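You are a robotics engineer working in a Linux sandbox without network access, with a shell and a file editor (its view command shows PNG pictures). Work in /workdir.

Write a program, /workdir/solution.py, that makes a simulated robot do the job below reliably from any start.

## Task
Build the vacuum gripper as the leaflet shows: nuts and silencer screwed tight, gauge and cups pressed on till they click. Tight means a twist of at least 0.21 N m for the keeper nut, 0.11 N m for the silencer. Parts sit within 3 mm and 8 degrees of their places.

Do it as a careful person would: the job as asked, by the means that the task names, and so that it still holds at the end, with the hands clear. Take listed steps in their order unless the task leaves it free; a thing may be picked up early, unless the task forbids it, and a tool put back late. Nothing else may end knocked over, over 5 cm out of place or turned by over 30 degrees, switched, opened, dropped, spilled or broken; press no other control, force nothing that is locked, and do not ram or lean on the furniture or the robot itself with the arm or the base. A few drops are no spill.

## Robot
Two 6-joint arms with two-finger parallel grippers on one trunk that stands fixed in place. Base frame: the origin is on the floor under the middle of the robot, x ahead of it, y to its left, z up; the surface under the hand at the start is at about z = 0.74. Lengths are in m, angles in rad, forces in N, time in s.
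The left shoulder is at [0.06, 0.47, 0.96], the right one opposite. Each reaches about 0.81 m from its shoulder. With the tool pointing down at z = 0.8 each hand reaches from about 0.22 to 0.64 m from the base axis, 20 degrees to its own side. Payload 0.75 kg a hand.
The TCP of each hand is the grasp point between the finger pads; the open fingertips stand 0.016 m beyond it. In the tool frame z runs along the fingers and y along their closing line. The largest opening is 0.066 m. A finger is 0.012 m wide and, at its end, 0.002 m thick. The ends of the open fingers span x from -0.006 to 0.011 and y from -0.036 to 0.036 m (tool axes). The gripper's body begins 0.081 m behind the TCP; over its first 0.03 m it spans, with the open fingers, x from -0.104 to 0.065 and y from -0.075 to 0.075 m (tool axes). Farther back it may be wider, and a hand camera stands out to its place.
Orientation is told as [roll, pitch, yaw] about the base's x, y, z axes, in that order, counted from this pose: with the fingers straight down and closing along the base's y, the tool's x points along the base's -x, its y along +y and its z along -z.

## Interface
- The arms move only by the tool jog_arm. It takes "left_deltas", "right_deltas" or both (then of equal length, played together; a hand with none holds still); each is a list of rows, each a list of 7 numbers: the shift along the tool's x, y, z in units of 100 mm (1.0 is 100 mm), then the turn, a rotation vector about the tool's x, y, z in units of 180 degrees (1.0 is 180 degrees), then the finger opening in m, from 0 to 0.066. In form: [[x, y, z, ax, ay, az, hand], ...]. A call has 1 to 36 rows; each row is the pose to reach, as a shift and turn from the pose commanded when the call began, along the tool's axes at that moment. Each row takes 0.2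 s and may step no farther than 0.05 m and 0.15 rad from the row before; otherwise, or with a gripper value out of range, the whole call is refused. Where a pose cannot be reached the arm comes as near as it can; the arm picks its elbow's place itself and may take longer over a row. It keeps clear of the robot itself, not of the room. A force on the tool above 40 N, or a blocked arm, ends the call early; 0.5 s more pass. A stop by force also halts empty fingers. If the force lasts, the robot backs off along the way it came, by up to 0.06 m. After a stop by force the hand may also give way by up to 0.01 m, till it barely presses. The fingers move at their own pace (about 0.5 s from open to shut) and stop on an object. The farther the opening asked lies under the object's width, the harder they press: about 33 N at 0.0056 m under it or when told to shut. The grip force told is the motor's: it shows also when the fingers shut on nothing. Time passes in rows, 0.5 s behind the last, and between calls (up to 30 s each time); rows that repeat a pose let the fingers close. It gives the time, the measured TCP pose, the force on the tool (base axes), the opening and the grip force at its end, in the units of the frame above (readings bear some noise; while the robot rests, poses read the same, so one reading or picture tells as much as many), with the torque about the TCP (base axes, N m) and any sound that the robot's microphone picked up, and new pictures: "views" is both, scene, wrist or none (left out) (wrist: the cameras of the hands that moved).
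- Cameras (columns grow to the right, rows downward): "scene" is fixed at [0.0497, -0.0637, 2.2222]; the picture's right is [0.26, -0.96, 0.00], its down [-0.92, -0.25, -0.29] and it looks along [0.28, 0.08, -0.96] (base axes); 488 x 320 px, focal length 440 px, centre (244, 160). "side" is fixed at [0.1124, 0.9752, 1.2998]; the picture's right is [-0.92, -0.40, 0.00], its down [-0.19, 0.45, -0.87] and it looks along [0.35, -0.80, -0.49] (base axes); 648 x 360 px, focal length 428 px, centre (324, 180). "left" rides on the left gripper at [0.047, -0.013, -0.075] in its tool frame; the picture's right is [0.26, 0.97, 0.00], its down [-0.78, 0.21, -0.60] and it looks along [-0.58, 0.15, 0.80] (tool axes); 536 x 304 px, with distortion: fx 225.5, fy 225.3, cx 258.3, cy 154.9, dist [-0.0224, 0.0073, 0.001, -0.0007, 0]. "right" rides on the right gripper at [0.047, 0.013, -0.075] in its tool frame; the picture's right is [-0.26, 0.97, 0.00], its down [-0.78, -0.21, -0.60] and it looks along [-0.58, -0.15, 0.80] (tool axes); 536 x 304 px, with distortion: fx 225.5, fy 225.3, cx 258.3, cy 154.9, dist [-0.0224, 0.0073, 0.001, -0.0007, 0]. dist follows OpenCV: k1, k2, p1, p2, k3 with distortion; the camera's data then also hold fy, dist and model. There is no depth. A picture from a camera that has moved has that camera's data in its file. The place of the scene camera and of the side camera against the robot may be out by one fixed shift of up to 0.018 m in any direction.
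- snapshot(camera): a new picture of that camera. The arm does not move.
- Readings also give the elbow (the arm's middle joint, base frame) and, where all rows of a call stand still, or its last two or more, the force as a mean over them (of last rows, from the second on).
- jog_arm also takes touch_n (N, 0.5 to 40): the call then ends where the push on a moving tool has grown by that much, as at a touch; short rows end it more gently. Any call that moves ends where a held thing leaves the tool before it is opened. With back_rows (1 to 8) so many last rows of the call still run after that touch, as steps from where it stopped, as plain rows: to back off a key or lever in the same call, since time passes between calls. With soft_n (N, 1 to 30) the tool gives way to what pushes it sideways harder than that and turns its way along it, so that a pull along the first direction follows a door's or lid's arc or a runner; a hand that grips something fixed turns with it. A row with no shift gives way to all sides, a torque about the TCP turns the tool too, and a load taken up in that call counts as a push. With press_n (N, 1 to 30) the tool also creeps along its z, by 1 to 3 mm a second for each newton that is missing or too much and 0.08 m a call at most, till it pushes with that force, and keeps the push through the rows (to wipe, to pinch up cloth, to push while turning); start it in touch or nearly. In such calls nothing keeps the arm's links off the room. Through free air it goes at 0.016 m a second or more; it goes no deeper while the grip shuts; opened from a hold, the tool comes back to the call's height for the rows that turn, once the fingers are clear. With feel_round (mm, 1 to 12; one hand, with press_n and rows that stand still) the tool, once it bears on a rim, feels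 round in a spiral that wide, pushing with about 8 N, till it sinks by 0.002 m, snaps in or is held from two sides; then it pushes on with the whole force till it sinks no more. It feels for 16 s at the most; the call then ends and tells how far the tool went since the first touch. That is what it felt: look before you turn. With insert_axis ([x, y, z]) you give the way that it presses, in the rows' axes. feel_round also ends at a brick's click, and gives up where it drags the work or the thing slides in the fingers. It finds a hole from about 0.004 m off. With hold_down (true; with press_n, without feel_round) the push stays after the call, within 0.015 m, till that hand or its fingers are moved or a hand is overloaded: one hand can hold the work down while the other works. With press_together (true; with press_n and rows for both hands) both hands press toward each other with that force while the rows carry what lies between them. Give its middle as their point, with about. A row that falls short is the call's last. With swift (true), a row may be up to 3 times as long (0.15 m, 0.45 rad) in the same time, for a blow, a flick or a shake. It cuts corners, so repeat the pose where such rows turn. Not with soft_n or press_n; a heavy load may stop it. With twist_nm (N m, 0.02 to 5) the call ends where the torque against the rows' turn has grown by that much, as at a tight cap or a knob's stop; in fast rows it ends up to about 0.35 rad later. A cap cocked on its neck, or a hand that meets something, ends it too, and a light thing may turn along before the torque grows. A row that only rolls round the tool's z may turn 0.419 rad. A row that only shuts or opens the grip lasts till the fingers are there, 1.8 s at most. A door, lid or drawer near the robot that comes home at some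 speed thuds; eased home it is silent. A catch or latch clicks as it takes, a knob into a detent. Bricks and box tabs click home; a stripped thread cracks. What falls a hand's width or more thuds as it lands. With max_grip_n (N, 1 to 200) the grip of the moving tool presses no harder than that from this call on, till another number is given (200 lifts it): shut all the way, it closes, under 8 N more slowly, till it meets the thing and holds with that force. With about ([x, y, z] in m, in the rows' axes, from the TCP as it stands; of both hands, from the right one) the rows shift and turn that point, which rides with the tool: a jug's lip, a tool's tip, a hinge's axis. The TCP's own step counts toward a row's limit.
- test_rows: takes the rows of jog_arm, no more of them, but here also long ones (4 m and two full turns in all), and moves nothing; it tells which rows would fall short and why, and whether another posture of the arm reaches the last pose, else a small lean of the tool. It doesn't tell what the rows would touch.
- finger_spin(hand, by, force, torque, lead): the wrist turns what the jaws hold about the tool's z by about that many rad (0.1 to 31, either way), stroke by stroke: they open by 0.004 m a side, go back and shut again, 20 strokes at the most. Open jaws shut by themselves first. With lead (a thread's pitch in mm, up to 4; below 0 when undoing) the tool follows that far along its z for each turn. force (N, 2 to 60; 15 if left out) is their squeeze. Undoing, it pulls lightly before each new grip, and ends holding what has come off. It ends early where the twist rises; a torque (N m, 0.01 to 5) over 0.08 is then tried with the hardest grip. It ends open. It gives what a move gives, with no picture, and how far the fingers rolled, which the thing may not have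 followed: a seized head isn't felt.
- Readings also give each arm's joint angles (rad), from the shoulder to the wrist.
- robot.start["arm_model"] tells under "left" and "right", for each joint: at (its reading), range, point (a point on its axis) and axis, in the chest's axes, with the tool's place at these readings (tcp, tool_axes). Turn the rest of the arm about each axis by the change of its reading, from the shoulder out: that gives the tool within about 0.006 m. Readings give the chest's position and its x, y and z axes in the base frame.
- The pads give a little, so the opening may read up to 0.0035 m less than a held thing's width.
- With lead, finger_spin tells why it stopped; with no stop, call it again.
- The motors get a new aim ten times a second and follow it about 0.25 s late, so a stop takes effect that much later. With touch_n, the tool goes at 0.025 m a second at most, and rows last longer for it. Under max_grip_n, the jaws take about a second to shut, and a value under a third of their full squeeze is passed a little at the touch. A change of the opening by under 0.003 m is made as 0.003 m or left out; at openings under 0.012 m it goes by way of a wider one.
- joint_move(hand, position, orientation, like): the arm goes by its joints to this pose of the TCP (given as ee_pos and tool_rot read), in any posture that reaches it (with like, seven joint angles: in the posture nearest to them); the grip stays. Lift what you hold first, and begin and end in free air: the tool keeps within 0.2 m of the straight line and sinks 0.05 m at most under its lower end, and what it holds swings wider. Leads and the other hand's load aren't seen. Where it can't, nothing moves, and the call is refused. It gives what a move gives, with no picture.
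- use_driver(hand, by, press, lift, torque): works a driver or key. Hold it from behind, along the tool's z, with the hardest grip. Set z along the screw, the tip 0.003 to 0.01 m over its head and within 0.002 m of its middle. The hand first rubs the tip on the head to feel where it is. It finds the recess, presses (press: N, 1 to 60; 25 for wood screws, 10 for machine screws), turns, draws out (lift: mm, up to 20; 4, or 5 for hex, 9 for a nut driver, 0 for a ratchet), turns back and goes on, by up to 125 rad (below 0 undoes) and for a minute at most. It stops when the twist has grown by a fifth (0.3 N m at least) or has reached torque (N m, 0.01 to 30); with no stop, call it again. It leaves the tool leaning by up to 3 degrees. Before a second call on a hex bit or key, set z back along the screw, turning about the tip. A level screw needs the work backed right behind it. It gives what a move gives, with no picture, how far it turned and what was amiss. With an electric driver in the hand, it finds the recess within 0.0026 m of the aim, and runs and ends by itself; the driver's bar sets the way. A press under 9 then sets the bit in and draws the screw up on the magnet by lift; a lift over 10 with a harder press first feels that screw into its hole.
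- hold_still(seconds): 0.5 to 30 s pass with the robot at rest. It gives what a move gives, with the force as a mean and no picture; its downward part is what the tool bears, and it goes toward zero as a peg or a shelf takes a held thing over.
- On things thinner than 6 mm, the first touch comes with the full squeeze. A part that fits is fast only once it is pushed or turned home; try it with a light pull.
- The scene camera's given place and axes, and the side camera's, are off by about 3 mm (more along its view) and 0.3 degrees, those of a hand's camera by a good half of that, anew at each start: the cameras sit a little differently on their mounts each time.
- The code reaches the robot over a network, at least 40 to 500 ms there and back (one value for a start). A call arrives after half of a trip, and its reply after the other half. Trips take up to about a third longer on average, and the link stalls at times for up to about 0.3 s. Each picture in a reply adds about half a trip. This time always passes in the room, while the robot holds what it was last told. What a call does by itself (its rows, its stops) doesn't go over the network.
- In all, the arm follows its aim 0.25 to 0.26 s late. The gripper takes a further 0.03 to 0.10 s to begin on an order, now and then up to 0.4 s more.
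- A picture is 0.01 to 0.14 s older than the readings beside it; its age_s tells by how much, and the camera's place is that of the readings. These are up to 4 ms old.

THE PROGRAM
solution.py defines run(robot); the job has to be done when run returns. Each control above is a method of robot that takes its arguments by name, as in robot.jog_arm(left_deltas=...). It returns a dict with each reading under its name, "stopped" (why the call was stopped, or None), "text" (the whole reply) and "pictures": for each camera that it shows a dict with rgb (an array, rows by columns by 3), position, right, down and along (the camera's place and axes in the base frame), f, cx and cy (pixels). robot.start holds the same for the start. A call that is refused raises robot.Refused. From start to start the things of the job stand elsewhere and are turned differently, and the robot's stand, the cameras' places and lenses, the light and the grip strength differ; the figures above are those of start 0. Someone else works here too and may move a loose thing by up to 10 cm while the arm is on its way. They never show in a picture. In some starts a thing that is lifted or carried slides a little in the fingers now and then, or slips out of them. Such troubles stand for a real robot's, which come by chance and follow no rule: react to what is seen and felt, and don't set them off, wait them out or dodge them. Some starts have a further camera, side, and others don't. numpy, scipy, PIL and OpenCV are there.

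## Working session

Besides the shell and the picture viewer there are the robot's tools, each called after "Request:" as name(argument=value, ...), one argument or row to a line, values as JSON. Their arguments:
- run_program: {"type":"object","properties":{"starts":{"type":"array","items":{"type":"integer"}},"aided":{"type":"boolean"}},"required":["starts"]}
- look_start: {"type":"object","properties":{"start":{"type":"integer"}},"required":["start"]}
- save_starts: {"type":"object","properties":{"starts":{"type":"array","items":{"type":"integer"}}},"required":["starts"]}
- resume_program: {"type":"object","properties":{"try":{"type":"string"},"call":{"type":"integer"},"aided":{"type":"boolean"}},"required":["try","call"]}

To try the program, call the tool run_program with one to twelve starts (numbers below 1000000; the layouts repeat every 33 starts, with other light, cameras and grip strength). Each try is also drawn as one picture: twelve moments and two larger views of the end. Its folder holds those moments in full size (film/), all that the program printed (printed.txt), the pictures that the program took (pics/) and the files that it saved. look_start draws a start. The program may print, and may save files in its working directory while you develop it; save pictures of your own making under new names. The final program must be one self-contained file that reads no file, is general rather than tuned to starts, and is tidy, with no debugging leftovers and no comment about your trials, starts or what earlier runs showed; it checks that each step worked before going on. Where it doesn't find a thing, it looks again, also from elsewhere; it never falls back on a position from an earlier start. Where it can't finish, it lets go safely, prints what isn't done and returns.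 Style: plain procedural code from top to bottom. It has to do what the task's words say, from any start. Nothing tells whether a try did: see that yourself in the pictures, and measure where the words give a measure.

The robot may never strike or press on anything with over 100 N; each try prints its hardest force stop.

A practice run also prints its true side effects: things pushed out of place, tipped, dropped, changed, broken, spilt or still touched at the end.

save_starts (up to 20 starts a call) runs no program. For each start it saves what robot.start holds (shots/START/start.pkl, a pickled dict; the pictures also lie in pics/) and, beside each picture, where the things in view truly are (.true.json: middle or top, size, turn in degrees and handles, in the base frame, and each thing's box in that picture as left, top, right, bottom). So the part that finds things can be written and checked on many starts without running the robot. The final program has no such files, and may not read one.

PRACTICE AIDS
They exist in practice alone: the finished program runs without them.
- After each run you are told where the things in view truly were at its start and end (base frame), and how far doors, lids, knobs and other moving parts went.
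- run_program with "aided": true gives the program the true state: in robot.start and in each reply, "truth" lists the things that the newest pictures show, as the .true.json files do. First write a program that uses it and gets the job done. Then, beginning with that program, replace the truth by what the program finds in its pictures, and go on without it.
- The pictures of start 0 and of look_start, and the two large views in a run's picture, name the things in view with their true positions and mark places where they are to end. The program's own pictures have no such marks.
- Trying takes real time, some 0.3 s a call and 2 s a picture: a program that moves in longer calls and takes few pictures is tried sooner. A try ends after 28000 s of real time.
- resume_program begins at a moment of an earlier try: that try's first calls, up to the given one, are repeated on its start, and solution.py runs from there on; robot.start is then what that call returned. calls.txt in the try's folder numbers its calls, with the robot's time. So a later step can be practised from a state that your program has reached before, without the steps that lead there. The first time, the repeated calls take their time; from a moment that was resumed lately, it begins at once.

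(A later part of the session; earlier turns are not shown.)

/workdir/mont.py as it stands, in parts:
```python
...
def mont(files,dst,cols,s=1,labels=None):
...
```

Request:
run_program(
  starts=[500,501,502,503,504,505,506,507,508,509,510,511],
)

```text
start 500: the program ran to its end; ended at 1780 s after 1007 calls; force stops 1, the hardest at 40 N; side effects: none; picture: runs/033_start500/film.png
truly, at the start (base frame, m): bronze filter middle [0.513, 0.328, 0.755], turned -50.0 degrees; cup stem middle [0.351, 0.121, 0.765], turned -102.0 degrees; bronze filter middle [0.405, 0.353, 0.755], turned -59.0 degrees; cup stem middle [0.601, 0.007, 0.765], turned -33.0 degrees; bronze filter middle [0.471, 0.279, 0.755], turned -87.0 degrees; cup stem middle [0.33, 0.346, 0.765], turned -76.0 degrees; bronze filter middle [0.619, 0.507, 0.755], turned 11.0 degrees; cup stem middle [0.654, 0.283, 0.765], turned 109.0 degrees; keeper bar middle [0.445, -0.402, 0.745], turned 83.0 degrees; keeper bar middle [0.324, -0.114, 0.745], turned 89.0 degrees; ejector cartridge middle [0.466, 0.365, 0.756], turned -111.0 degrees; bellows cup middle [0.471, -0.244, 0.758], turned -134.0 degrees; bellows cup middle [0.608, -0.147, 0.758], turned 144.0 degrees; bellows cup middle [0.654, -0.462, 0.758], turned 77.0 degrees; bellows cup middle [0.663, -0.256, 0.758], turned -36.0 degrees; keeper nut middle [0.29, -0.314, 0.75], turned -131.0 degrees
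truly, at the end (base frame, m): bronze filter middle [0.445, 0.069, 0.787], turned -79.0 degrees; cup stem middle [0.525, -0.07, 0.811], turned -126.0 degrees; bronze filter middle [0.445, -0.071, 0.787], turned 146.0 degrees; cup stem middle [0.445, 0.07, 0.811], turned -168.0 degrees; bronze filter middle [0.525, -0.071, 0.787], turned 118.0 degrees; cup stem middle [0.445, -0.07, 0.811], turned -1.0 degrees; bronze filter middle [0.525, 0.07, 0.787], turned -32.0 degrees; cup stem middle [0.525, 0.07, 0.811], turned 85.0 degrees; keeper bar middle [0.445, 0.0, 0.795], turned -90.0 degrees; keeper bar middle [0.525, 0.0, 0.795], turned 90.0 degrees; ejector cartridge middle [0.485, -0.119, 0.788], turned 68.0 degrees; bellows cup middle [0.525, 0.07, 0.844], turned 132.0 degrees; bellows cup middle [0.445, -0.07, 0.844], turned 160.0 degrees; bellows cup middle [0.525, -0.07, 0.844], turned 127.0 degrees; bellows cup middle [0.445, 0.07, 0.844], turned 25.0 degrees; keeper nut middle [0.445, 0.0, 0.81], turned -27.0 degrees
Trying again: the cup slipped.
The vacuum gripper is built.

start 501: the program ran to its end; ended at 1732 s after 932 calls; force stops 0; side effects: none; picture: runs/033_start501/film.png
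truly, at the start (base frame, m): bronze filter middle [0.68, 0.358, 0.755], turned -83.0 degrees; cup stem middle [0.504, 0.265, 0.765], turned -76.0 degrees; bronze filter middle [0.321, 0.297, 0.755], turned 30.0 degrees; cup stem middle [0.347, 0.382, 0.765], turned -67.0 degrees; bronze filter middle [0.342, 0.249, 0.755], turned 58.0 degrees; cup stem middle [0.311, 0.053, 0.765], turned 49.0 degrees; bronze filter middle [0.441, 0.234, 0.755], turned 40.0 degrees; cup stem middle [0.69, 0.265, 0.765], turned -74.0 degrees; keeper bar middle [0.329, -0.382, 0.745], turned -90.0 degrees; keeper bar middle [0.359, -0.13, 0.745], turned 94.0 degrees; ejector cartridge middle [0.376, 0.054, 0.756], turned -66.0 degrees; bellows cup middle [0.398, -0.346, 0.758], turned -109.0 degrees; bellows cup middle [0.437, -0.484, 0.758], turned 25.0 degrees; bellows cup middle [0.545, -0.213, 0.758], turned 166.0 degrees; bellows cup middle [0.623, -0.304, 0.758], turned -51.0 degrees; keeper nut middle [0.445, -0.23, 0.75], turned 140.0 degrees
truly, at the end (base frame, m): bronze filter middle [0.525, 0.07, 0.787], turned -119.0 degrees; cup stem middle [0.445, 0.07, 0.811], turned -47.0 degrees; bronze filter middle [0.445, -0.07, 0.787], turned -111.0 degrees; cup stem middle [0.524, -0.07, 0.811], turned 20.0 degrees; bronze filter middle [0.525, -0.07, 0.787], turned -76.0 degrees; cup stem middle [0.525, 0.07, 0.811], turned 27.0 degrees; bronze filter middle [0.445, 0.07, 0.787], turned 32.0 degrees; cup stem middle [0.445, -0.069, 0.811], turned -71.0 degrees; keeper bar middle [0.525, 0.001, 0.795], turned -90.0 degrees; keeper bar middle [0.445, 0.001, 0.795], turned -90.0 degrees; ejector cartridge middle [0.485, -0.118, 0.788], turned -45.0 degrees; bellows cup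 middle [0.445, -0.069, 0.844], turned -83.0 degrees; bellows cup middle [0.525, 0.07, 0.844], turned -154.0 degrees; bellows cup middle [0.445, 0.07, 0.844], turned 111.0 degrees; bellows cup middle [0.524, -0.07, 0.844], turned -26.0 degrees; keeper nut middle [0.445, 0.0, 0.81], turned 106.0 degrees
Trying again: the stem is not as it was seen.
The vacuum gripper is built.

start 502: the program ran to its end; ended at 2000 s after 1106 calls; force stops 1, the hardest at 40 N; side effects: none; picture: runs/033_start502/film.png
truly, at the start (base frame, m): bronze filter middle [0.425, 0.214, 0.755], turned -103.0 degrees; cup stem middle [0.482, 0.535, 0.765], turned -99.0 degrees; bronze filter middle [0.676, 0.516, 0.755], turned -27.0 degrees; cup stem middle [0.545, 0.277, 0.765], turned 67.0 degrees; bronze filter middle [0.677, 0.341, 0.755], turned 14.0 degrees; cup stem middle [0.487, 0.422, 0.765], turned -155.0 degrees; bronze filter middle [0.648, 0.109, 0.755], turned -104.0 degrees; cup stem middle [0.335, 0.327, 0.765], turned 158.0 degrees; keeper bar middle [0.443, -0.35, 0.745], turned -88.0 degrees; keeper bar middle [0.34, -0.342, 0.745], turned 95.0 degrees; ejector cartridge middle [0.679, 0.168, 0.756], turned 63.0 degrees; bellows cup middle [0.558, -0.446, 0.758], turned -75.0 degrees; bellows cup middle [0.574, -0.303, 0.758], turned 165.0 degrees; bellows cup middle [0.388, -0.103, 0.758], turned -81.0 degrees; bellows cup middle [0.628, -0.189, 0.758], turned 70.0 degrees; keeper nut middle [0.503, -0.198, 0.75], turned 159.0 degrees
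truly, at the end (base frame, m): bronze filter middle [0.495, 0.12, 0.787], turned -139.0 degrees; cup stem middle [0.574, -0.02, 0.811], turned -11.0 degrees; bronze filter middle [0.574, 0.12, 0.787], turned -67.0 degrees; cup stem middle [0.575, 0.12, 0.811], turned 85.0 degrees; bronze filter middle [0.575, -0.02, 0.787], turned -58.0 degrees; cup stem middle [0.495, 0.12, 0.811], turned -180.0 degrees; bronze filter middle [0.495, -0.019, 0.787], turned -129.0 degrees; cup stem middle [0.494, -0.019, 0.811], turned -136.0 degrees; keeper bar middle [0.574, 0.05, 0.795], turned -90.0 degrees; keeper bar middle [0.495, 0.051, 0.795], turned -90.0 degrees; ejector cartridge middle [0.535, -0.068, 0.788], turned 54.0 degrees; bellows cup middle [0.574, -0.02, 0.844], turned -149.0 degrees; bellows cup middle [0.495, 0.12, 0.844], turned 116.0 degrees; bellows cup middle [0.575, 0.12, 0.844], turned -52.0 degrees; bellows cup middle [0.494, -0.019, 0.844], turned 90.0 degrees; keeper nut middle [0.574, 0.05, 0.81], turned 105.0 degrees
Trying again: the stem is not as it was seen.
Trying again: the stem slipped.
The vacuum gripper is built.

start 503: the program ran to its end; ended at 1621 s after 945 calls; force stops 0; side effects: none; picture: runs/033_start503/film.png
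truly, at the start (base frame, m): bronze filter middle [0.619, 0.229, 0.755], turned -63.0 degrees; cup stem middle [0.278, 0.322, 0.765], turned 167.0 degrees; bronze filter middle [0.477, 0.378, 0.755], turned 154.0 degrees; cup stem middle [0.361, 0.223, 0.765], turned 49.0 degrees; bronze filter middle [0.281, 0.236, 0.755], turned -125.0 degrees; cup stem middle [0.481, 0.332, 0.765], turned 111.0 degrees; bronze filter middle [0.482, 0.492, 0.755], turned 170.0 degrees; cup stem middle [0.645, 0.527, 0.765], turned -3.0 degrees; keeper bar middle [0.451, -0.182, 0.745], turned 86.0 degrees; keeper bar middle [0.351, -0.228, 0.745], turned -82.0 degrees; ejector cartridge middle [0.623, 0.114, 0.756], turned 82.0 degrees; bellows cup middle [0.532, -0.241, 0.758], turned -150.0 degrees; bellows cup middle [0.599, -0.118, 0.758], turned 166.0 degrees; bellows cup middle [0.68, -0.209, 0.758], turned 168.0 degrees; bellows cup middle [0.322, -0.379, 0.758], turned 153.0 degrees; keeper nut middle [0.606, -0.338, 0.75], turned 36.0 degrees
truly, at the end (base frame, m): bronze filter middle [0.525, 0.03, 0.787], turned -83.0 degrees; cup stem middle [0.445, 0.03, 0.811], turned -110.0 degrees; bronze filter middle [0.445, 0.03, 0.787], turned 178.0 degrees; cup stem middle [0.445, 0.17, 0.811], turned 21.0 degrees; bronze filter middle [0.445, 0.17, 0.787], turned -116.0 degrees; cup stem middle [0.524, 0.17, 0.811], turned 96.0 degrees; bronze filter middle [0.525, 0.17, 0.787], turned 135.0 degrees; cup stem middle [0.526, 0.03, 0.811], turned -42.0 degrees; keeper bar middle [0.525, 0.099, 0.795], turned 91.0 degrees; keeper bar middle [0.445, 0.1, 0.795], turned 90.0 degrees; ejector cartridge middle [0.485, -0.018, 0.788], turned 76.0 degrees; bellows cup middle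 [0.524, 0.17, 0.844], turned -86.0 degrees; bellows cup middle [0.445, 0.03, 0.844], turned 175.0 degrees; bellows cup middle [0.526, 0.03, 0.844], turned -169.0 degrees; bellows cup middle [0.445, 0.17, 0.844], turned -141.0 degrees; keeper nut middle [0.445, 0.1, 0.81], turned -27.0 degrees
The vacuum gripper is built.

start 504: the program ran to its end; ended at 1857 s after 947 calls; force stops 0; side effects: none; picture: runs/033_start504/film.png
truly, at the start (base frame, m): bronze filter middle [0.454, 0.433, 0.755], turned -91.0 degrees; cup stem middle [0.315, 0.277, 0.765], turned 130.0 degrees; bronze filter middle [0.418, 0.591, 0.755], turned 25.0 degrees; cup stem middle [0.32, 0.48, 0.765], turned -94.0 degrees; bronze filter middle [0.64, 0.287, 0.755], turned 156.0 degrees; cup stem middle [0.381, 0.282, 0.765], turned -117.0 degrees; bronze filter middle [0.622, 0.497, 0.755], turned 96.0 degrees; cup stem middle [0.634, 0.652, 0.765], turned 35.0 degrees; keeper bar middle [0.329, -0.12, 0.745], turned -51.0 degrees; keeper bar middle [0.438, -0.263, 0.745], turned -160.0 degrees; ejector cartridge middle [0.304, 0.348, 0.756], turned -13.0 degrees; bellows cup middle [0.345, 0.137, 0.758], turned -65.0 degrees; bellows cup middle [0.61, -0.325, 0.758], turned -72.0 degrees; bellows cup middle [0.539, -0.025, 0.758], turned -93.0 degrees; bellows cup middle [0.528, -0.113, 0.758], turned 140.0 degrees; keeper nut middle [0.648, -0.119, 0.75], turned -137.0 degrees
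truly, at the end (base frame, m): bronze filter middle [0.445, 0.27, 0.787], turned -112.0 degrees; cup stem middle [0.525, 0.27, 0.811], turned 134.0 degrees; bronze filter middle [0.525, 0.27, 0.787], turned -15.0 degrees; cup stem middle [0.445, 0.27, 0.811], turned -125.0 degrees; bronze filter middle [0.445, 0.13, 0.787], turned 131.0 degrees; cup stem middle [0.445, 0.13, 0.811], turned -159.0 degrees; bronze filter middle [0.524, 0.13, 0.787], turned 58.0 degrees; cup stem middle [0.525, 0.13, 0.811], turned -18.0 degrees; keeper bar middle [0.525, 0.2, 0.795], turned -90.0 degrees; keeper bar middle [0.445, 0.2, 0.795], turned -90.0 degrees; ejector cartridge middle [0.485, 0.082, 0.788], turned -129.0 degrees; bellows cup middle [0.525, 0.27, 0.844], turned -59.0 degrees; bellows cup middle [0.445, 0.27, 0.844], turned 8.0 degrees; bellows cup middle [0.525, 0.13, 0.844], turned -93.0 degrees; bellows cup middle [0.445, 0.13, 0.844], turned -140.0 degrees; keeper nut middle [0.445, 0.201, 0.81], turned 81.0 degrees
Trying again: the fingers did not close on the gauge.
The vacuum gripper is built.

start 505: the program ran to its end; ended at 1560 s after 1004 calls; force stops 0; side effects: none; picture: runs/033_start505/film.png
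truly, at the start (base frame, m): bronze filter middle [0.412, 0.467, 0.755], turned 168.0 degrees; cup stem middle [0.349, 0.563, 0.765], turned 28.0 degrees; bronze filter middle [0.685, 0.471, 0.755], turned -80.0 degrees; cup stem middle [0.443, 0.532, 0.765], turned -137.0 degrees; bronze filter middle [0.627, 0.32, 0.755], turned -21.0 degrees; cup stem middle [0.349, 0.273, 0.765], turned -155.0 degrees; bronze filter middle [0.721, 0.443, 0.755], turned -91.0 degrees; cup stem middle [0.405, 0.629, 0.765], turned -173.0 degrees; keeper bar middle [0.682, -0.25, 0.745], turned 87.0 degrees; keeper bar middle [0.468, -0.36, 0.745], turned -147.0 degrees; ejector cartridge middle [0.749, 0.56, 0.756], turned -75.0 degrees; bellows cup middle [0.615, 0.058, 0.758], turned 16.0 degrees; bellows cup middle [0.341, -0.139, 0.758], turned -177.0 degrees; bellows cup middle [0.375, 0.116, 0.758], turned -58.0 degrees; bellows cup middle [0.309, 0.037, 0.758], turned -80.0 degrees; keeper nut middle [0.391, -0.065, 0.75], turned -148.0 degrees
truly, at the end (base frame, m): bronze filter middle [0.525, 0.22, 0.787], turned 140.0 degrees; cup stem middle [0.445, 0.081, 0.811], turned -33.0 degrees; bronze filter middle [0.445, 0.221, 0.787], turned -73.0 degrees; cup stem middle [0.525, 0.08, 0.811], turned -129.0 degrees; bronze filter middle [0.525, 0.08, 0.787], turned -48.0 degrees; cup stem middle [0.445, 0.221, 0.811], turned -157.0 degrees; bronze filter middle [0.445, 0.081, 0.787], turned -104.0 degrees; cup stem middle [0.525, 0.22, 0.811], turned 124.0 degrees; keeper bar middle [0.445, 0.151, 0.795], turned 90.0 degrees; keeper bar middle [0.525, 0.15, 0.795], turned 90.0 degrees; ejector cartridge middle [0.485, 0.032, 0.788], turned -79.0 degrees; bellows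 cup middle [0.525, 0.22, 0.844], turned -116.0 degrees; bellows cup middle [0.445, 0.081, 0.844], turned -137.0 degrees; bellows cup middle [0.445, 0.221, 0.844], turned -92.0 degrees; bellows cup middle [0.525, 0.08, 0.844], turned -90.0 degrees; keeper nut middle [0.525, 0.15, 0.81], turned -74.0 degrees
The vacuum gripper is built.

start 506: the program ran to its end; ended at 1446 s after 901 calls; force stops 1, the hardest at 40 N; side effects: none; picture: runs/033_start506/film.png
truly, at the start (base frame, m): bronze filter middle [0.271, 0.259, 0.755], turned -40.0 degrees; cup stem middle [0.41, 0.47, 0.765], turned 105.0 degrees; bronze filter middle [0.352, 0.378, 0.755], turned -33.0 degrees; cup stem middle [0.368, 0.266, 0.765], turned -174.0 degrees; bronze filter middle [0.402, 0.314, 0.755], turned 15.0 degrees; cup stem middle [0.294, 0.194, 0.765], turned -80.0 degrees; bronze filter middle [0.567, 0.251, 0.755], turned 77.0 degrees; cup stem middle [0.671, 0.386, 0.765], turned -80.0 degrees; keeper bar middle [0.269, -0.03, 0.745], turned 117.0 degrees; keeper bar middle [0.261, -0.246, 0.745], turned 72.0 degrees; ejector cartridge middle [0.573, -0.035, 0.756], turned -82.0 degrees; bellows cup middle [0.449, -0.408, 0.758], turned -16.0 degrees; bellows cup middle [0.588, -0.263, 0.758], turned -59.0 degrees; bellows cup middle [0.657, -0.376, 0.758], turned -118.0 degrees; bellows cup middle [0.546, -0.181, 0.758], turned -40.0 degrees; keeper nut middle [0.51, -0.28, 0.75], turned -57.0 degrees
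truly, at the end (base frame, m): bronze filter middle [0.395, -0.021, 0.787], turned 79.0 degrees; cup stem middle [0.474, 0.12, 0.811], turned 54.0 degrees; bronze filter middle [0.475, 0.12, 0.787], turned -55.0 degrees; cup stem middle [0.395, -0.021, 0.811], turned -95.0 degrees; bronze filter middle [0.395, 0.12, 0.787], turned -57.0 degrees; cup stem middle [0.395, 0.12, 0.811], turned -65.0 degrees; bronze filter middle [0.475, -0.021, 0.787], turned 42.0 degrees; cup stem middle [0.475, -0.021, 0.811], turned -133.0 degrees; keeper bar middle [0.474, 0.049, 0.795], turned 90.0 degrees; keeper bar middle [0.395, 0.049, 0.795], turned 90.0 degrees; ejector cartridge middle [0.434, -0.068, 0.788], turned -12.0 degrees; bellows cup middle [0.474, 0.12, 0.844], turned 158.0 degrees; bellows cup middle [0.395, 0.12, 0.844], turned -90.0 degrees; bellows cup middle [0.475, -0.021, 0.844], turned -79.0 degrees; bellows cup middle [0.395, -0.021, 0.844], turned -28.0 degrees; keeper nut middle [0.474, 0.05, 0.81], turned -138.0 degrees
The vacuum gripper is built.

start 507: the program ran to its end; ended at 3559 s after 2227 calls; force stops 18, the hardest at 59 N; side effects: none; picture: runs/033_start507/film.png
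truly, at the start (base frame, m): bronze filter middle [0.505, 0.286, 0.755], turned -66.0 degrees; cup stem middle [0.285, 0.245, 0.765], turned -120.0 degrees; bronze filter middle [0.461, 0.391, 0.759], turned 18.0 degrees; cup stem middle [0.495, 0.019, 0.765], turned -77.0 degrees; bronze filter middle [0.524, 0.107, 0.755], turned -83.0 degrees; cup stem middle [0.196, 0.121, 0.765], turned 62.0 degrees; bronze filter middle [0.546, 0.498, 0.755], turned -67.0 degrees; cup stem middle [0.599, 0.266, 0.765], turned 73.0 degrees; keeper bar middle [0.368, -0.307, 0.745], turned 75.0 degrees; keeper bar middle [0.218, -0.239, 0.745], turned -99.0 degrees; ejector cartridge middle [0.194, 0.185, 0.756], turned -25.0 degrees; bellows cup middle [0.535, -0.395, 0.758], turned 112.0 degrees; bellows cup middle [0.451, -0.274, 0.758], turned -175.0 degrees; bellows cup middle [0.22, -0.032, 0.758], turned 87.0 degrees; bellows cup middle [0.446, -0.524, 0.758], turned -9.0 degrees; keeper nut middle [0.512, -0.098, 0.75], turned 174.0 degrees
truly, at the end (base frame, m): bronze filter middle [0.345, 0.069, 0.787], turned -99.0 degrees; cup stem middle [0.425, 0.07, 0.811], turned -135.0 degrees; bronze filter middle [0.345, -0.07, 0.789], turned 13.0 degrees; cup stem middle [0.375, 0.039, 0.799], turned 16.0 degrees; bronze filter middle [0.425, -0.07, 0.787], turned -122.0 degrees; cup stem middle [0.344, -0.07, 0.811], turned 110.0 degrees; bronze filter middle [0.425, 0.069, 0.787], turned -120.0 degrees; cup stem middle [0.425, -0.07, 0.811], turned 90.0 degrees; keeper bar middle [0.425, 0.0, 0.795], turned -90.0 degrees; keeper bar middle [0.344, 0.0, 0.793], turned -90.0 degrees; bellows cup middle [0.425, 0.07, 0.844], turned 40.0 degrees; bellows cup middle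 [0.213, 0.018, 0.759], turned 18.0 degrees; bellows cup middle [0.22, -0.035, 0.758], turned 89.0 degrees; bellows cup middle [0.425, -0.07, 0.844], turned 47.0 degrees; keeper nut middle [0.345, 0.0, 0.809], turned -116.0 degrees; keeper nut middle [0.425, 0.0, 0.81], turned 66.0 degrees
Trying again: the stem slipped.
Trying again: the left arm met something.
Trying again: the left arm met something.
Trying again: the left arm met something.
Trying again: the left arm met something.
Trying again: the left arm met something.
Trying again: the left arm met something.
Trying again: the left arm met something.
Trying again: the left arm met something.
Trying again: the left arm met something.
Trying again: the left arm met something.
Trying again: the left arm met something.
Trying again: the left arm met something.
Trying again: the left arm met something.
Trying again: the left arm met something.
Trying again: the left arm met something.
Trying again: the left arm met something.
Trying again: the left arm met something.
Trying again: the left arm met something.
Trying again: the stem is not as it was seen.
Trying again: no stem is found that can be taken.
Trying again: the bar does not go into its place.
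Trying again: the bar does not go into its place.
Trying again: the bar does not go into its place.
Trying again: the bar does not go into its place.
Trying again: the bar slipped.
Trying again: the bar does not go into its place.
Trying again: the bar does not go into its place.
Trying again: the cup is not as it was seen.
Not fitted: cup, cup.

start 508: the program ran to its end; ended at 1646 s after 979 calls; force stops 0; side effects: none; picture: runs/033_start508/film.png
truly, at the start (base frame, m): bronze filter middle [0.619, 0.37, 0.755], turned 76.0 degrees; cup stem middle [0.418, 0.31, 0.765], turned -121.0 degrees; bronze filter middle [0.275, 0.546, 0.755], turned 12.0 degrees; cup stem middle [0.589, 0.024, 0.765], turned 82.0 degrees; bronze filter middle [0.585, 0.235, 0.755], turned -34.0 degrees; cup stem middle [0.395, 0.395, 0.765], turned -138.0 degrees; bronze filter middle [0.446, 0.44, 0.755], turned -65.0 degrees; cup stem middle [0.278, 0.376, 0.765], turned 45.0 degrees; keeper bar middle [0.355, -0.362, 0.745], turned 91.0 degrees; keeper bar middle [0.261, -0.149, 0.745], turned -114.0 degrees; ejector cartridge middle [0.227, 0.38, 0.756], turned -123.0 degrees; bellows cup middle [0.488, -0.184, 0.758], turned -152.0 degrees; bellows cup middle [0.571, -0.415, 0.758], turned 20.0 degrees; bellows cup middle [0.587, -0.169, 0.758], turned -178.0 degrees; bellows cup middle [0.397, -0.199, 0.758], turned -134.0 degrees; keeper nut middle [0.657, -0.25, 0.75], turned -18.0 degrees
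truly, at the end (base frame, m): bronze filter middle [0.475, -0.02, 0.787], turned 70.0 degrees; cup stem middle [0.474, 0.12, 0.811], turned -127.0 degrees; bronze filter middle [0.395, -0.019, 0.787], turned -165.0 degrees; cup stem middle [0.395, -0.019, 0.811], turned 107.0 degrees; bronze filter middle [0.395, 0.12, 0.787], turned -56.0 degrees; cup stem middle [0.475, -0.02, 0.811], turned -69.0 degrees; bronze filter middle [0.474, 0.12, 0.787], turned -100.0 degrees; cup stem middle [0.394, 0.12, 0.811], turned 23.0 degrees; keeper bar middle [0.395, 0.051, 0.795], turned -89.0 degrees; keeper bar middle [0.475, 0.05, 0.795], turned -90.0 degrees; ejector cartridge middle [0.435, -0.068, 0.788], turned -103.0 degrees; bellows cup middle [0.394, 0.12, 0.844], turned 135.0 degrees; bellows cup middle [0.474, 0.12, 0.844], turned -31.0 degrees; bellows cup middle [0.475, -0.02, 0.844], turned -161.0 degrees; bellows cup middle [0.395, -0.019, 0.844], turned -99.0 degrees; keeper nut middle [0.475, 0.05, 0.81], turned 2.0 degrees
Trying again: the filter has moved.
Trying again: the stem is not as it was seen.
The vacuum gripper is built.

start 509: the program ran to its end; ended at 1877 s after 1009 calls; force stops 2, the hardest at 40 N; side effects: none; picture: runs/033_start509/film.png
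truly, at the start (base frame, m): bronze filter middle [0.518, 0.454, 0.755], turned -86.0 degrees; cup stem middle [0.672, 0.324, 0.765], turned -46.0 degrees; bronze filter middle [0.667, 0.48, 0.755], turned 38.0 degrees; cup stem middle [0.298, 0.191, 0.765], turned -38.0 degrees; bronze filter middle [0.609, 0.07, 0.755], turned -21.0 degrees; cup stem middle [0.375, 0.419, 0.765], turned -53.0 degrees; bronze filter middle [0.624, 0.111, 0.755], turned -97.0 degrees; cup stem middle [0.477, 0.217, 0.765], turned -15.0 degrees; keeper bar middle [0.572, -0.421, 0.745], turned -13.0 degrees; keeper bar middle [0.298, -0.292, 0.745], turned -96.0 degrees; ejector cartridge middle [0.438, 0.294, 0.756], turned 162.0 degrees; bellows cup middle [0.308, -0.043, 0.758], turned -32.0 degrees; bellows cup middle [0.414, -0.297, 0.758], turned -127.0 degrees; bellows cup middle [0.475, -0.207, 0.758], turned 149.0 degrees; bellows cup middle [0.549, -0.241, 0.758], turned 89.0 degrees; keeper nut middle [0.665, -0.282, 0.75], turned -131.0 degrees
truly, at the end (base frame, m): bronze filter middle [0.525, -0.07, 0.787], turned -6.0 degrees; cup stem middle [0.524, 0.07, 0.811], turned -72.0 degrees; bronze filter middle [0.525, 0.07, 0.787], turned -6.0 degrees; cup stem middle [0.445, -0.07, 0.811], turned 180.0 degrees; bronze filter middle [0.445, -0.07, 0.788], turned -17.0 degrees; cup stem middle [0.525, -0.07, 0.811], turned 28.0 degrees; bronze filter middle [0.445, 0.069, 0.787], turned -20.0 degrees; cup stem middle [0.444, 0.069, 0.811], turned -7.0 degrees; keeper bar middle [0.525, 0.0, 0.795], turned 90.0 degrees; keeper bar middle [0.445, 0.0, 0.795], turned 91.0 degrees; ejector cartridge middle [0.485, -0.119, 0.788], turned -87.0 degrees; bellows cup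 middle [0.524, 0.07, 0.844], turned -29.0 degrees; bellows cup middle [0.444, 0.069, 0.844], turned 132.0 degrees; bellows cup middle [0.445, -0.07, 0.844], turned 113.0 degrees; bellows cup middle [0.525, -0.07, 0.844], turned 124.0 degrees; keeper nut middle [0.525, 0.0, 0.81], turned -141.0 degrees
Trying again: the stem is not as it was seen.
Trying again: no stem is found that can be taken.
Trying again: no stem is found that can be taken.
Trying again: the nut is not as it was seen.
The vacuum gripper is built.

start 510: the program ran to its end; ended at 1755 s after 905 calls; force stops 1, the hardest at 40 N; side effects: none; picture: runs/033_start510/film.png
truly, at the start (base frame, m): bronze filter middle [0.618, 0.211, 0.755], turned 172.0 degrees; cup stem middle [0.359, 0.059, 0.765], turned 80.0 degrees; bronze filter middle [0.34, 0.232, 0.755], turned -69.0 degrees; cup stem middle [0.357, 0.117, 0.765], turned -145.0 degrees; bronze filter middle [0.474, 0.473, 0.755], turned 80.0 degrees; cup stem middle [0.376, 0.358, 0.765], turned 12.0 degrees; bronze filter middle [0.605, 0.126, 0.755], turned 157.0 degrees; cup stem middle [0.601, -0.048, 0.765], turned -7.0 degrees; keeper bar middle [0.406, -0.322, 0.745], turned -81.0 degrees; keeper bar middle [0.299, -0.181, 0.745], turned -91.0 degrees; ejector cartridge middle [0.325, 0.172, 0.756], turned -126.0 degrees; bellows cup middle [0.549, -0.431, 0.758], turned -9.0 degrees; bellows cup middle [0.533, -0.241, 0.758], turned 170.0 degrees; bellows cup middle [0.291, -0.04, 0.758], turned -40.0 degrees; bellows cup middle [0.645, -0.21, 0.758], turned 20.0 degrees; keeper nut middle [0.552, -0.327, 0.75], turned -30.0 degrees
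truly, at the end (base frame, m): bronze filter middle [0.525, 0.069, 0.787], turned 148.0 degrees; cup stem middle [0.525, 0.069, 0.811], turned 124.0 degrees; bronze filter middle [0.445, 0.07, 0.787], turned -76.0 degrees; cup stem middle [0.524, -0.071, 0.811], turned -157.0 degrees; bronze filter middle [0.525, -0.071, 0.787], turned 162.0 degrees; cup stem middle [0.444, 0.07, 0.811], turned -15.0 degrees; bronze filter middle [0.445, -0.071, 0.787], turned 114.0 degrees; cup stem middle [0.445, -0.07, 0.811], turned -21.0 degrees; keeper bar middle [0.525, -0.001, 0.795], turned 90.0 degrees; keeper bar middle [0.444, 0.001, 0.795], turned 90.0 degrees; ejector cartridge middle [0.485, -0.118, 0.788], turned 146.0 degrees; bellows cup middle [0.445, -0.07, 0.844], turned 33.0 degrees; bellows cup middle [0.444, 0.07, 0.844], turned 109.0 degrees; bellows cup middle [0.525, 0.069, 0.844], turned -12.0 degrees; bellows cup middle [0.524, -0.071, 0.844], turned 37.0 degrees; keeper nut middle [0.445, 0.0, 0.81], turned -24.0 degrees
Trying again: the stem is not as it was seen.
The vacuum gripper is built.

start 511: the program ran to its end; ended at 1758 s after 1024 calls; force stops 0; side effects: none; picture: runs/033_start511/film.png
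truly, at the start (base frame, m): bronze filter middle [0.613, 0.261, 0.755], turned 101.0 degrees; cup stem middle [0.298, 0.379, 0.765], turned 60.0 degrees; bronze filter middle [0.499, 0.278, 0.755], turned 109.0 degrees; cup stem middle [0.417, 0.57, 0.765], turned -162.0 degrees; bronze filter middle [0.636, 0.295, 0.755], turned -33.0 degrees; cup stem middle [0.336, 0.175, 0.765], turned 6.0 degrees; bronze filter middle [0.438, 0.372, 0.755], turned -100.0 degrees; cup stem middle [0.373, 0.07, 0.765], turned 84.0 degrees; keeper bar middle [0.414, -0.24, 0.745], turned 82.0 degrees; keeper bar middle [0.319, -0.241, 0.745], turned -102.0 degrees; ejector cartridge middle [0.408, 0.315, 0.756], turned -152.0 degrees; bellows cup middle [0.732, -0.37, 0.758], turned 13.0 degrees; bellows cup middle [0.5, -0.259, 0.758], turned -109.0 degrees; bellows cup middle [0.325, -0.045, 0.758], turned -154.0 degrees; bellows cup middle [0.567, -0.17, 0.758], turned 91.0 degrees; keeper nut middle [0.569, -0.284, 0.75], turned 11.0 degrees
truly, at the end (base frame, m): bronze filter middle [0.525, 0.03, 0.787], turned 31.0 degrees; cup stem middle [0.445, 0.03, 0.811], turned 142.0 degrees; bronze filter middle [0.445, 0.03, 0.787], turned 153.0 degrees; cup stem middle [0.445, 0.17, 0.811], turned 144.0 degrees; bronze filter middle [0.445, 0.17, 0.787], turned -25.0 degrees; cup stem middle [0.525, 0.17, 0.811], turned 9.0 degrees; bronze filter middle [0.525, 0.17, 0.787], turned -117.0 degrees; cup stem middle [0.525, 0.03, 0.811], turned 43.0 degrees; keeper bar middle [0.525, 0.1, 0.795], turned 90.0 degrees; keeper bar middle [0.445, 0.1, 0.795], turned -90.0 degrees; ejector cartridge middle [0.485, -0.018, 0.788], turned -66.0 degrees; bellows cup middle [0.525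, 0.03, 0.844], turned 53.0 degrees; bellows cup middle [0.445, 0.17, 0.844], turned -51.0 degrees; bellows cup middle [0.525, 0.17, 0.844], turned -123.0 degrees; bellows cup middle [0.445, 0.03, 0.844], turned 133.0 degrees; keeper nut middle [0.525, 0.1, 0.81], turned 112.0 degrees
Trying again: the nut is held up over its place.
Trying again: the fingers did not close on the gauge.
The vacuum gripper is built.
```

```bash
cd /workdir; cmp solution.py final_c.py && echo same; ls runs/033_start500 runs/033_start500/film | head -40; head -c 600 runs/033_start500/printed.txt; python - <<'EOF'
import cv2
print(cv2.imread('/workdir/runs/033_start500/film.png').shape)
EOF
```

```text
same
runs/033_start500:
calls.txt
film
film.png
pics
printed.txt
solution.py

runs/033_start500/film:
00_0s.png
01_63s.png
02_118s.png
03_196s.png
04_288s.png
05_440s.png
06_694s.png
07_850s.png
08_1051s.png
09_1296s.png
10_1542s.png
11_1780s.png
Trying again: the cup slipped.
The vacuum gripper is built.
(1000, 1280, 3)
```

View /workdir/runs/033_start507/film.png

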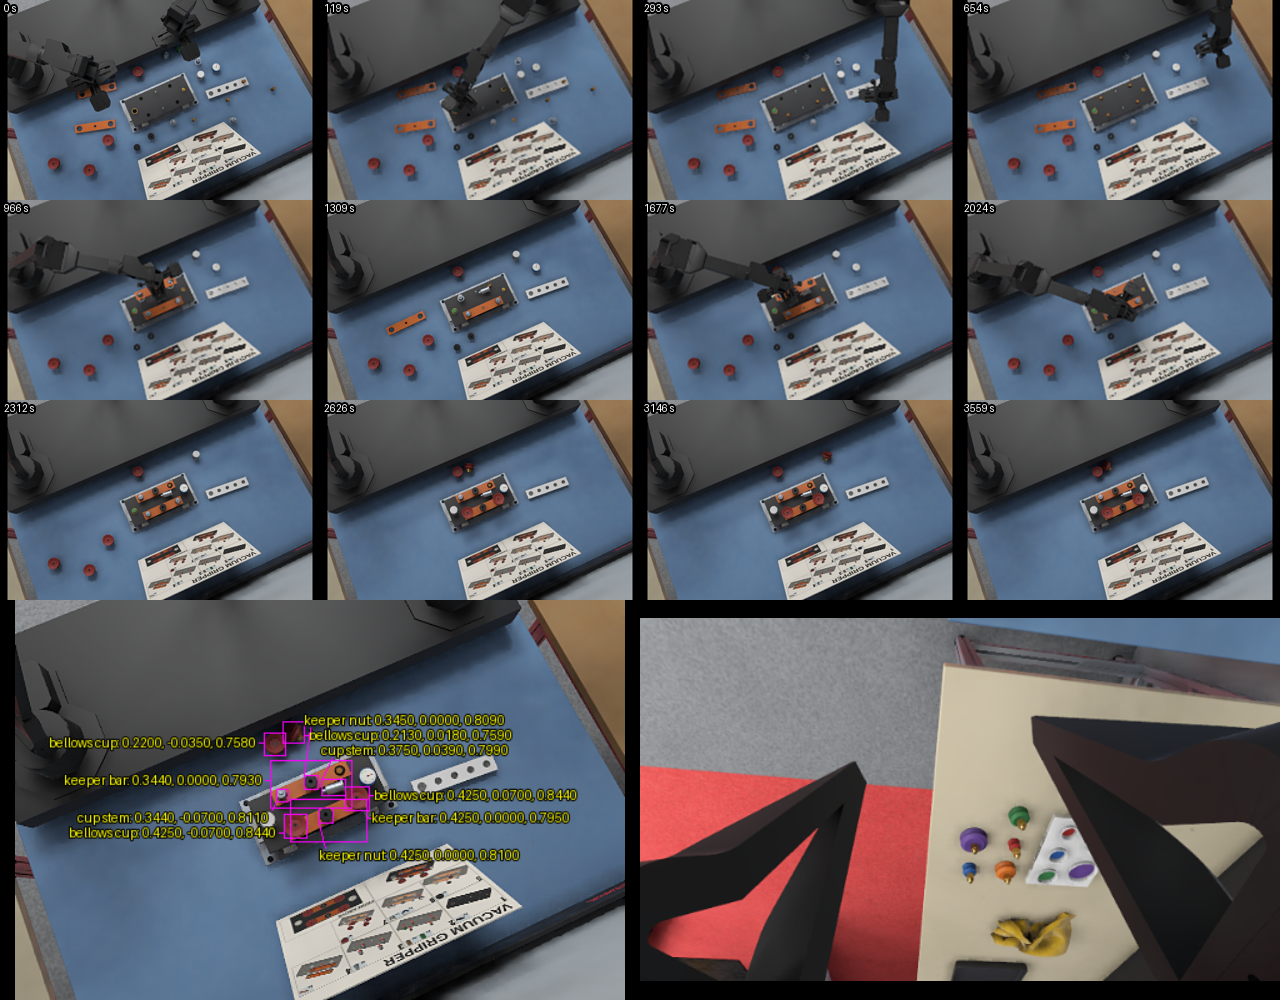

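```bash
cd /workdir && ls runs | tail -15 && ls runs/033_start500 runs/033_start500/film && cat mont.py && cmp solution.py final_c.py && echo same
```

```text
032_start435
032_start441
032_start452
033_start500
033_start501
033_start502
033_start503
033_start504
033_start505
033_start506
033_start507
033_start508
033_start509
033_start510
033_start511
runs/033_start500:
calls.txt
film
film.png
pics
printed.txt
solution.py

runs/033_start500/film:
00_0s.png
01_63s.png
02_118s.png
03_196s.png
04_288s.png
05_440s.png
06_694s.png
07_850s.png
08_1051s.png
09_1296s.png
10_1542s.png
11_1780s.png
import cv2,numpy as np,sys
def mont(files,dst,cols,s=1,labels=None):
    ims=[]
    for i,f in enumerate(files):
        im=cv2.imread(f) if isinstance(f,str) else f
        if im is None: continue
        im=cv2.resize(im,None,fx=s,fy=s,interpolation=cv2.INTER_CUBIC) if s!=1 else im.copy()
        lab=labels[i] if labels else (f[-28:] if isinstance(f,str) else str(i))
        cv2.putText(im,lab,(3,14),cv2.FONT_HERSHEY_SIMPLEX,0.45,(0,255,255),1)
        ims.append(im)
    h=max(i.shape[0] for i in ims);w=max(i.shape[1] for i in ims)
    rows=(len(ims)+cols-1)//cols
    M=np.zeros((rows*h,cols*w,3),np.uint8)
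    for i,im in enumerate(ims):
        M[i//cols*h:i//cols*h+im.shape[0],i%cols*w:i%cols*w+im.shape[1]]=im
    cv2.imwrite(dst,M)
if __name__=='__main__':
    mont(sys.argv[4:],sys.argv[1],int(sys.argv[2]),float(sys.argv[3]))
same
```

```bash
cd /workdir && cat runs/033_start507/printed.txt && wc -l runs/033_start507/calls.txt && wc -l src/*.py
```

```text
Trying again: the stem slipped.
Trying again: the left arm met something.
Trying again: the left arm met something.
Trying again: the left arm met something.
Trying again: the left arm met something.
Trying again: the left arm met something.
Trying again: the left arm met something.
Trying again: the left arm met something.
Trying again: the left arm met something.
Trying again: the left arm met something.
Trying again: the left arm met something.
Trying again: the left arm met something.
Trying again: the left arm met something.
Trying again: the left arm met something.
Trying again: the left arm met something.
Trying again: the left arm met something.
Trying again: the left arm met something.
Trying again: the left arm met something.
Trying again: the left arm met something.
Trying again: the stem is not as it was seen.
Trying again: no stem is found that can be taken.
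Trying again: the bar does not go into its place.
Trying again: the bar does not go into its place.
Trying again: the bar does not go into its place.
Trying again: the bar does not go into its place.
Trying again: the bar slipped.
Trying again: the bar does not go into its place.
Trying again: the bar does not go into its place.
Trying again: the cup is not as it was seen.
Not fitted: cup, cup.
2227 runs/033_start507/calls.txt
   184 src/a_base.py
   141 src/b_shapes.py
   210 src/c_edges.py
   102 src/ca_colour.py
   129 src/d_motion.py
    95 src/e_calibrate.py
   448 src/f_plan.py
   262 src/g_survey.py
   168 src/h_handle.py
   258 src/i_fit.py
   174 src/j_job.py
  2171 total
```

```bash
cd /workdir && python - <<'E'
import cv2,glob
im=cv2.imread('runs/033_start500/film.png');print(im.shape)
print(cv2.imread(glob.glob('runs/033_start500/film/11_*')[0]).shape)
E
ls runs/033_start500/pics | tail -8
```

```text
(1000, 1280, 3)
(400, 640, 3)
993_right.json
993_right.png
995_right.json
995_right.png
997_right.json
997_right.png
999_right.json
999_right.png
```

View /workdir/runs/033_start500/film.png

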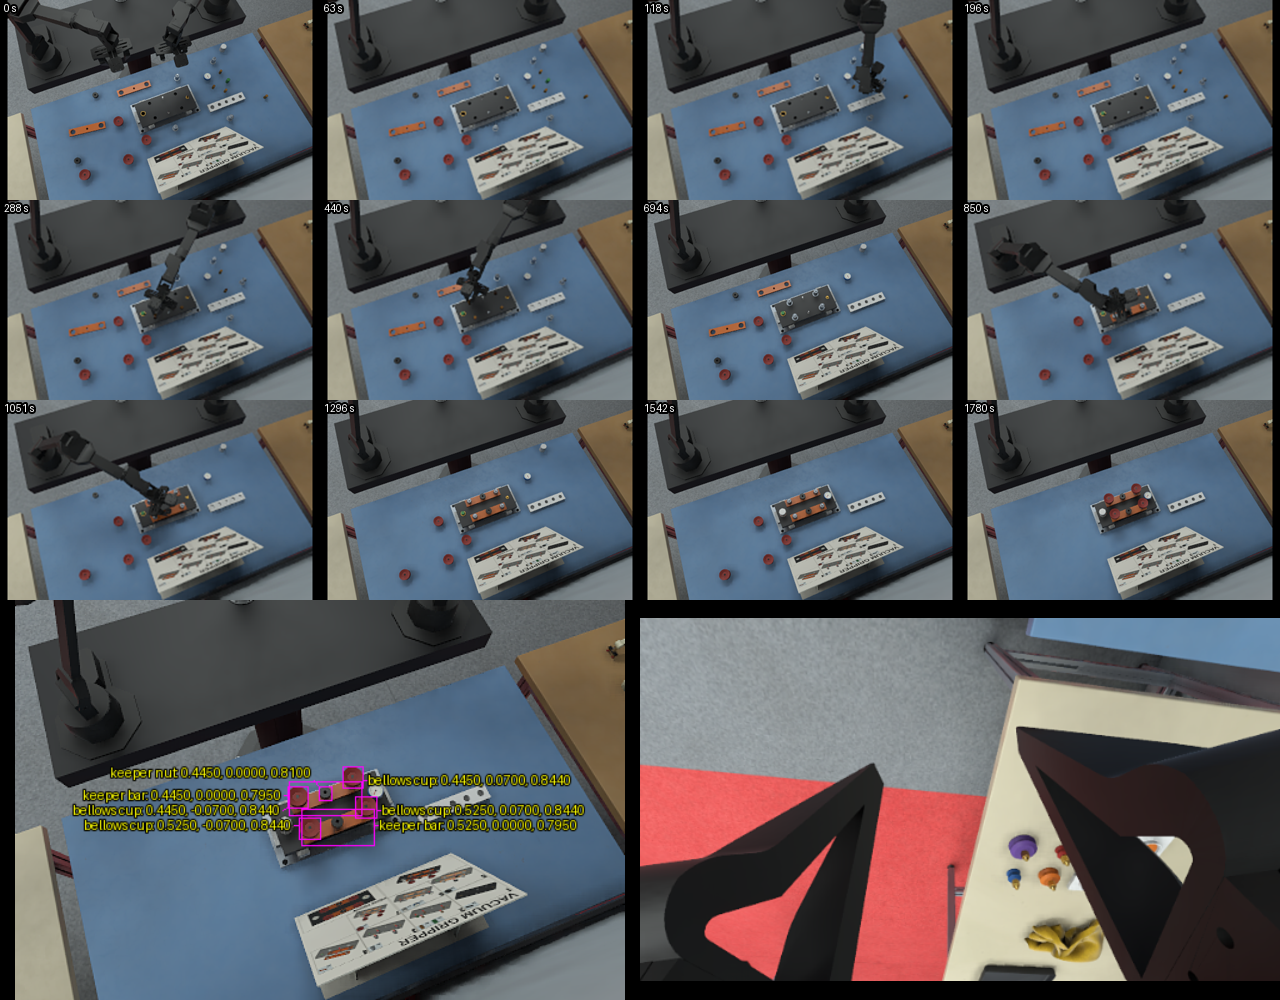

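```bash
cd /workdir && python - <<'E'
import cv2,glob,numpy as np
from mont import mont
ims=[];labs=[]
for s in range(500,512):
    im=cv2.imread(glob.glob(f'runs/033_start{s}/film/11_*')[0])
    hsv=cv2.cvtColor(im,cv2.COLOR_BGR2HSV)
    ims.append(im);labs.append(str(s))
mont(ims,'/tmp/ends.png',3,0.8,labs)
E
```

```text
(no output)
```

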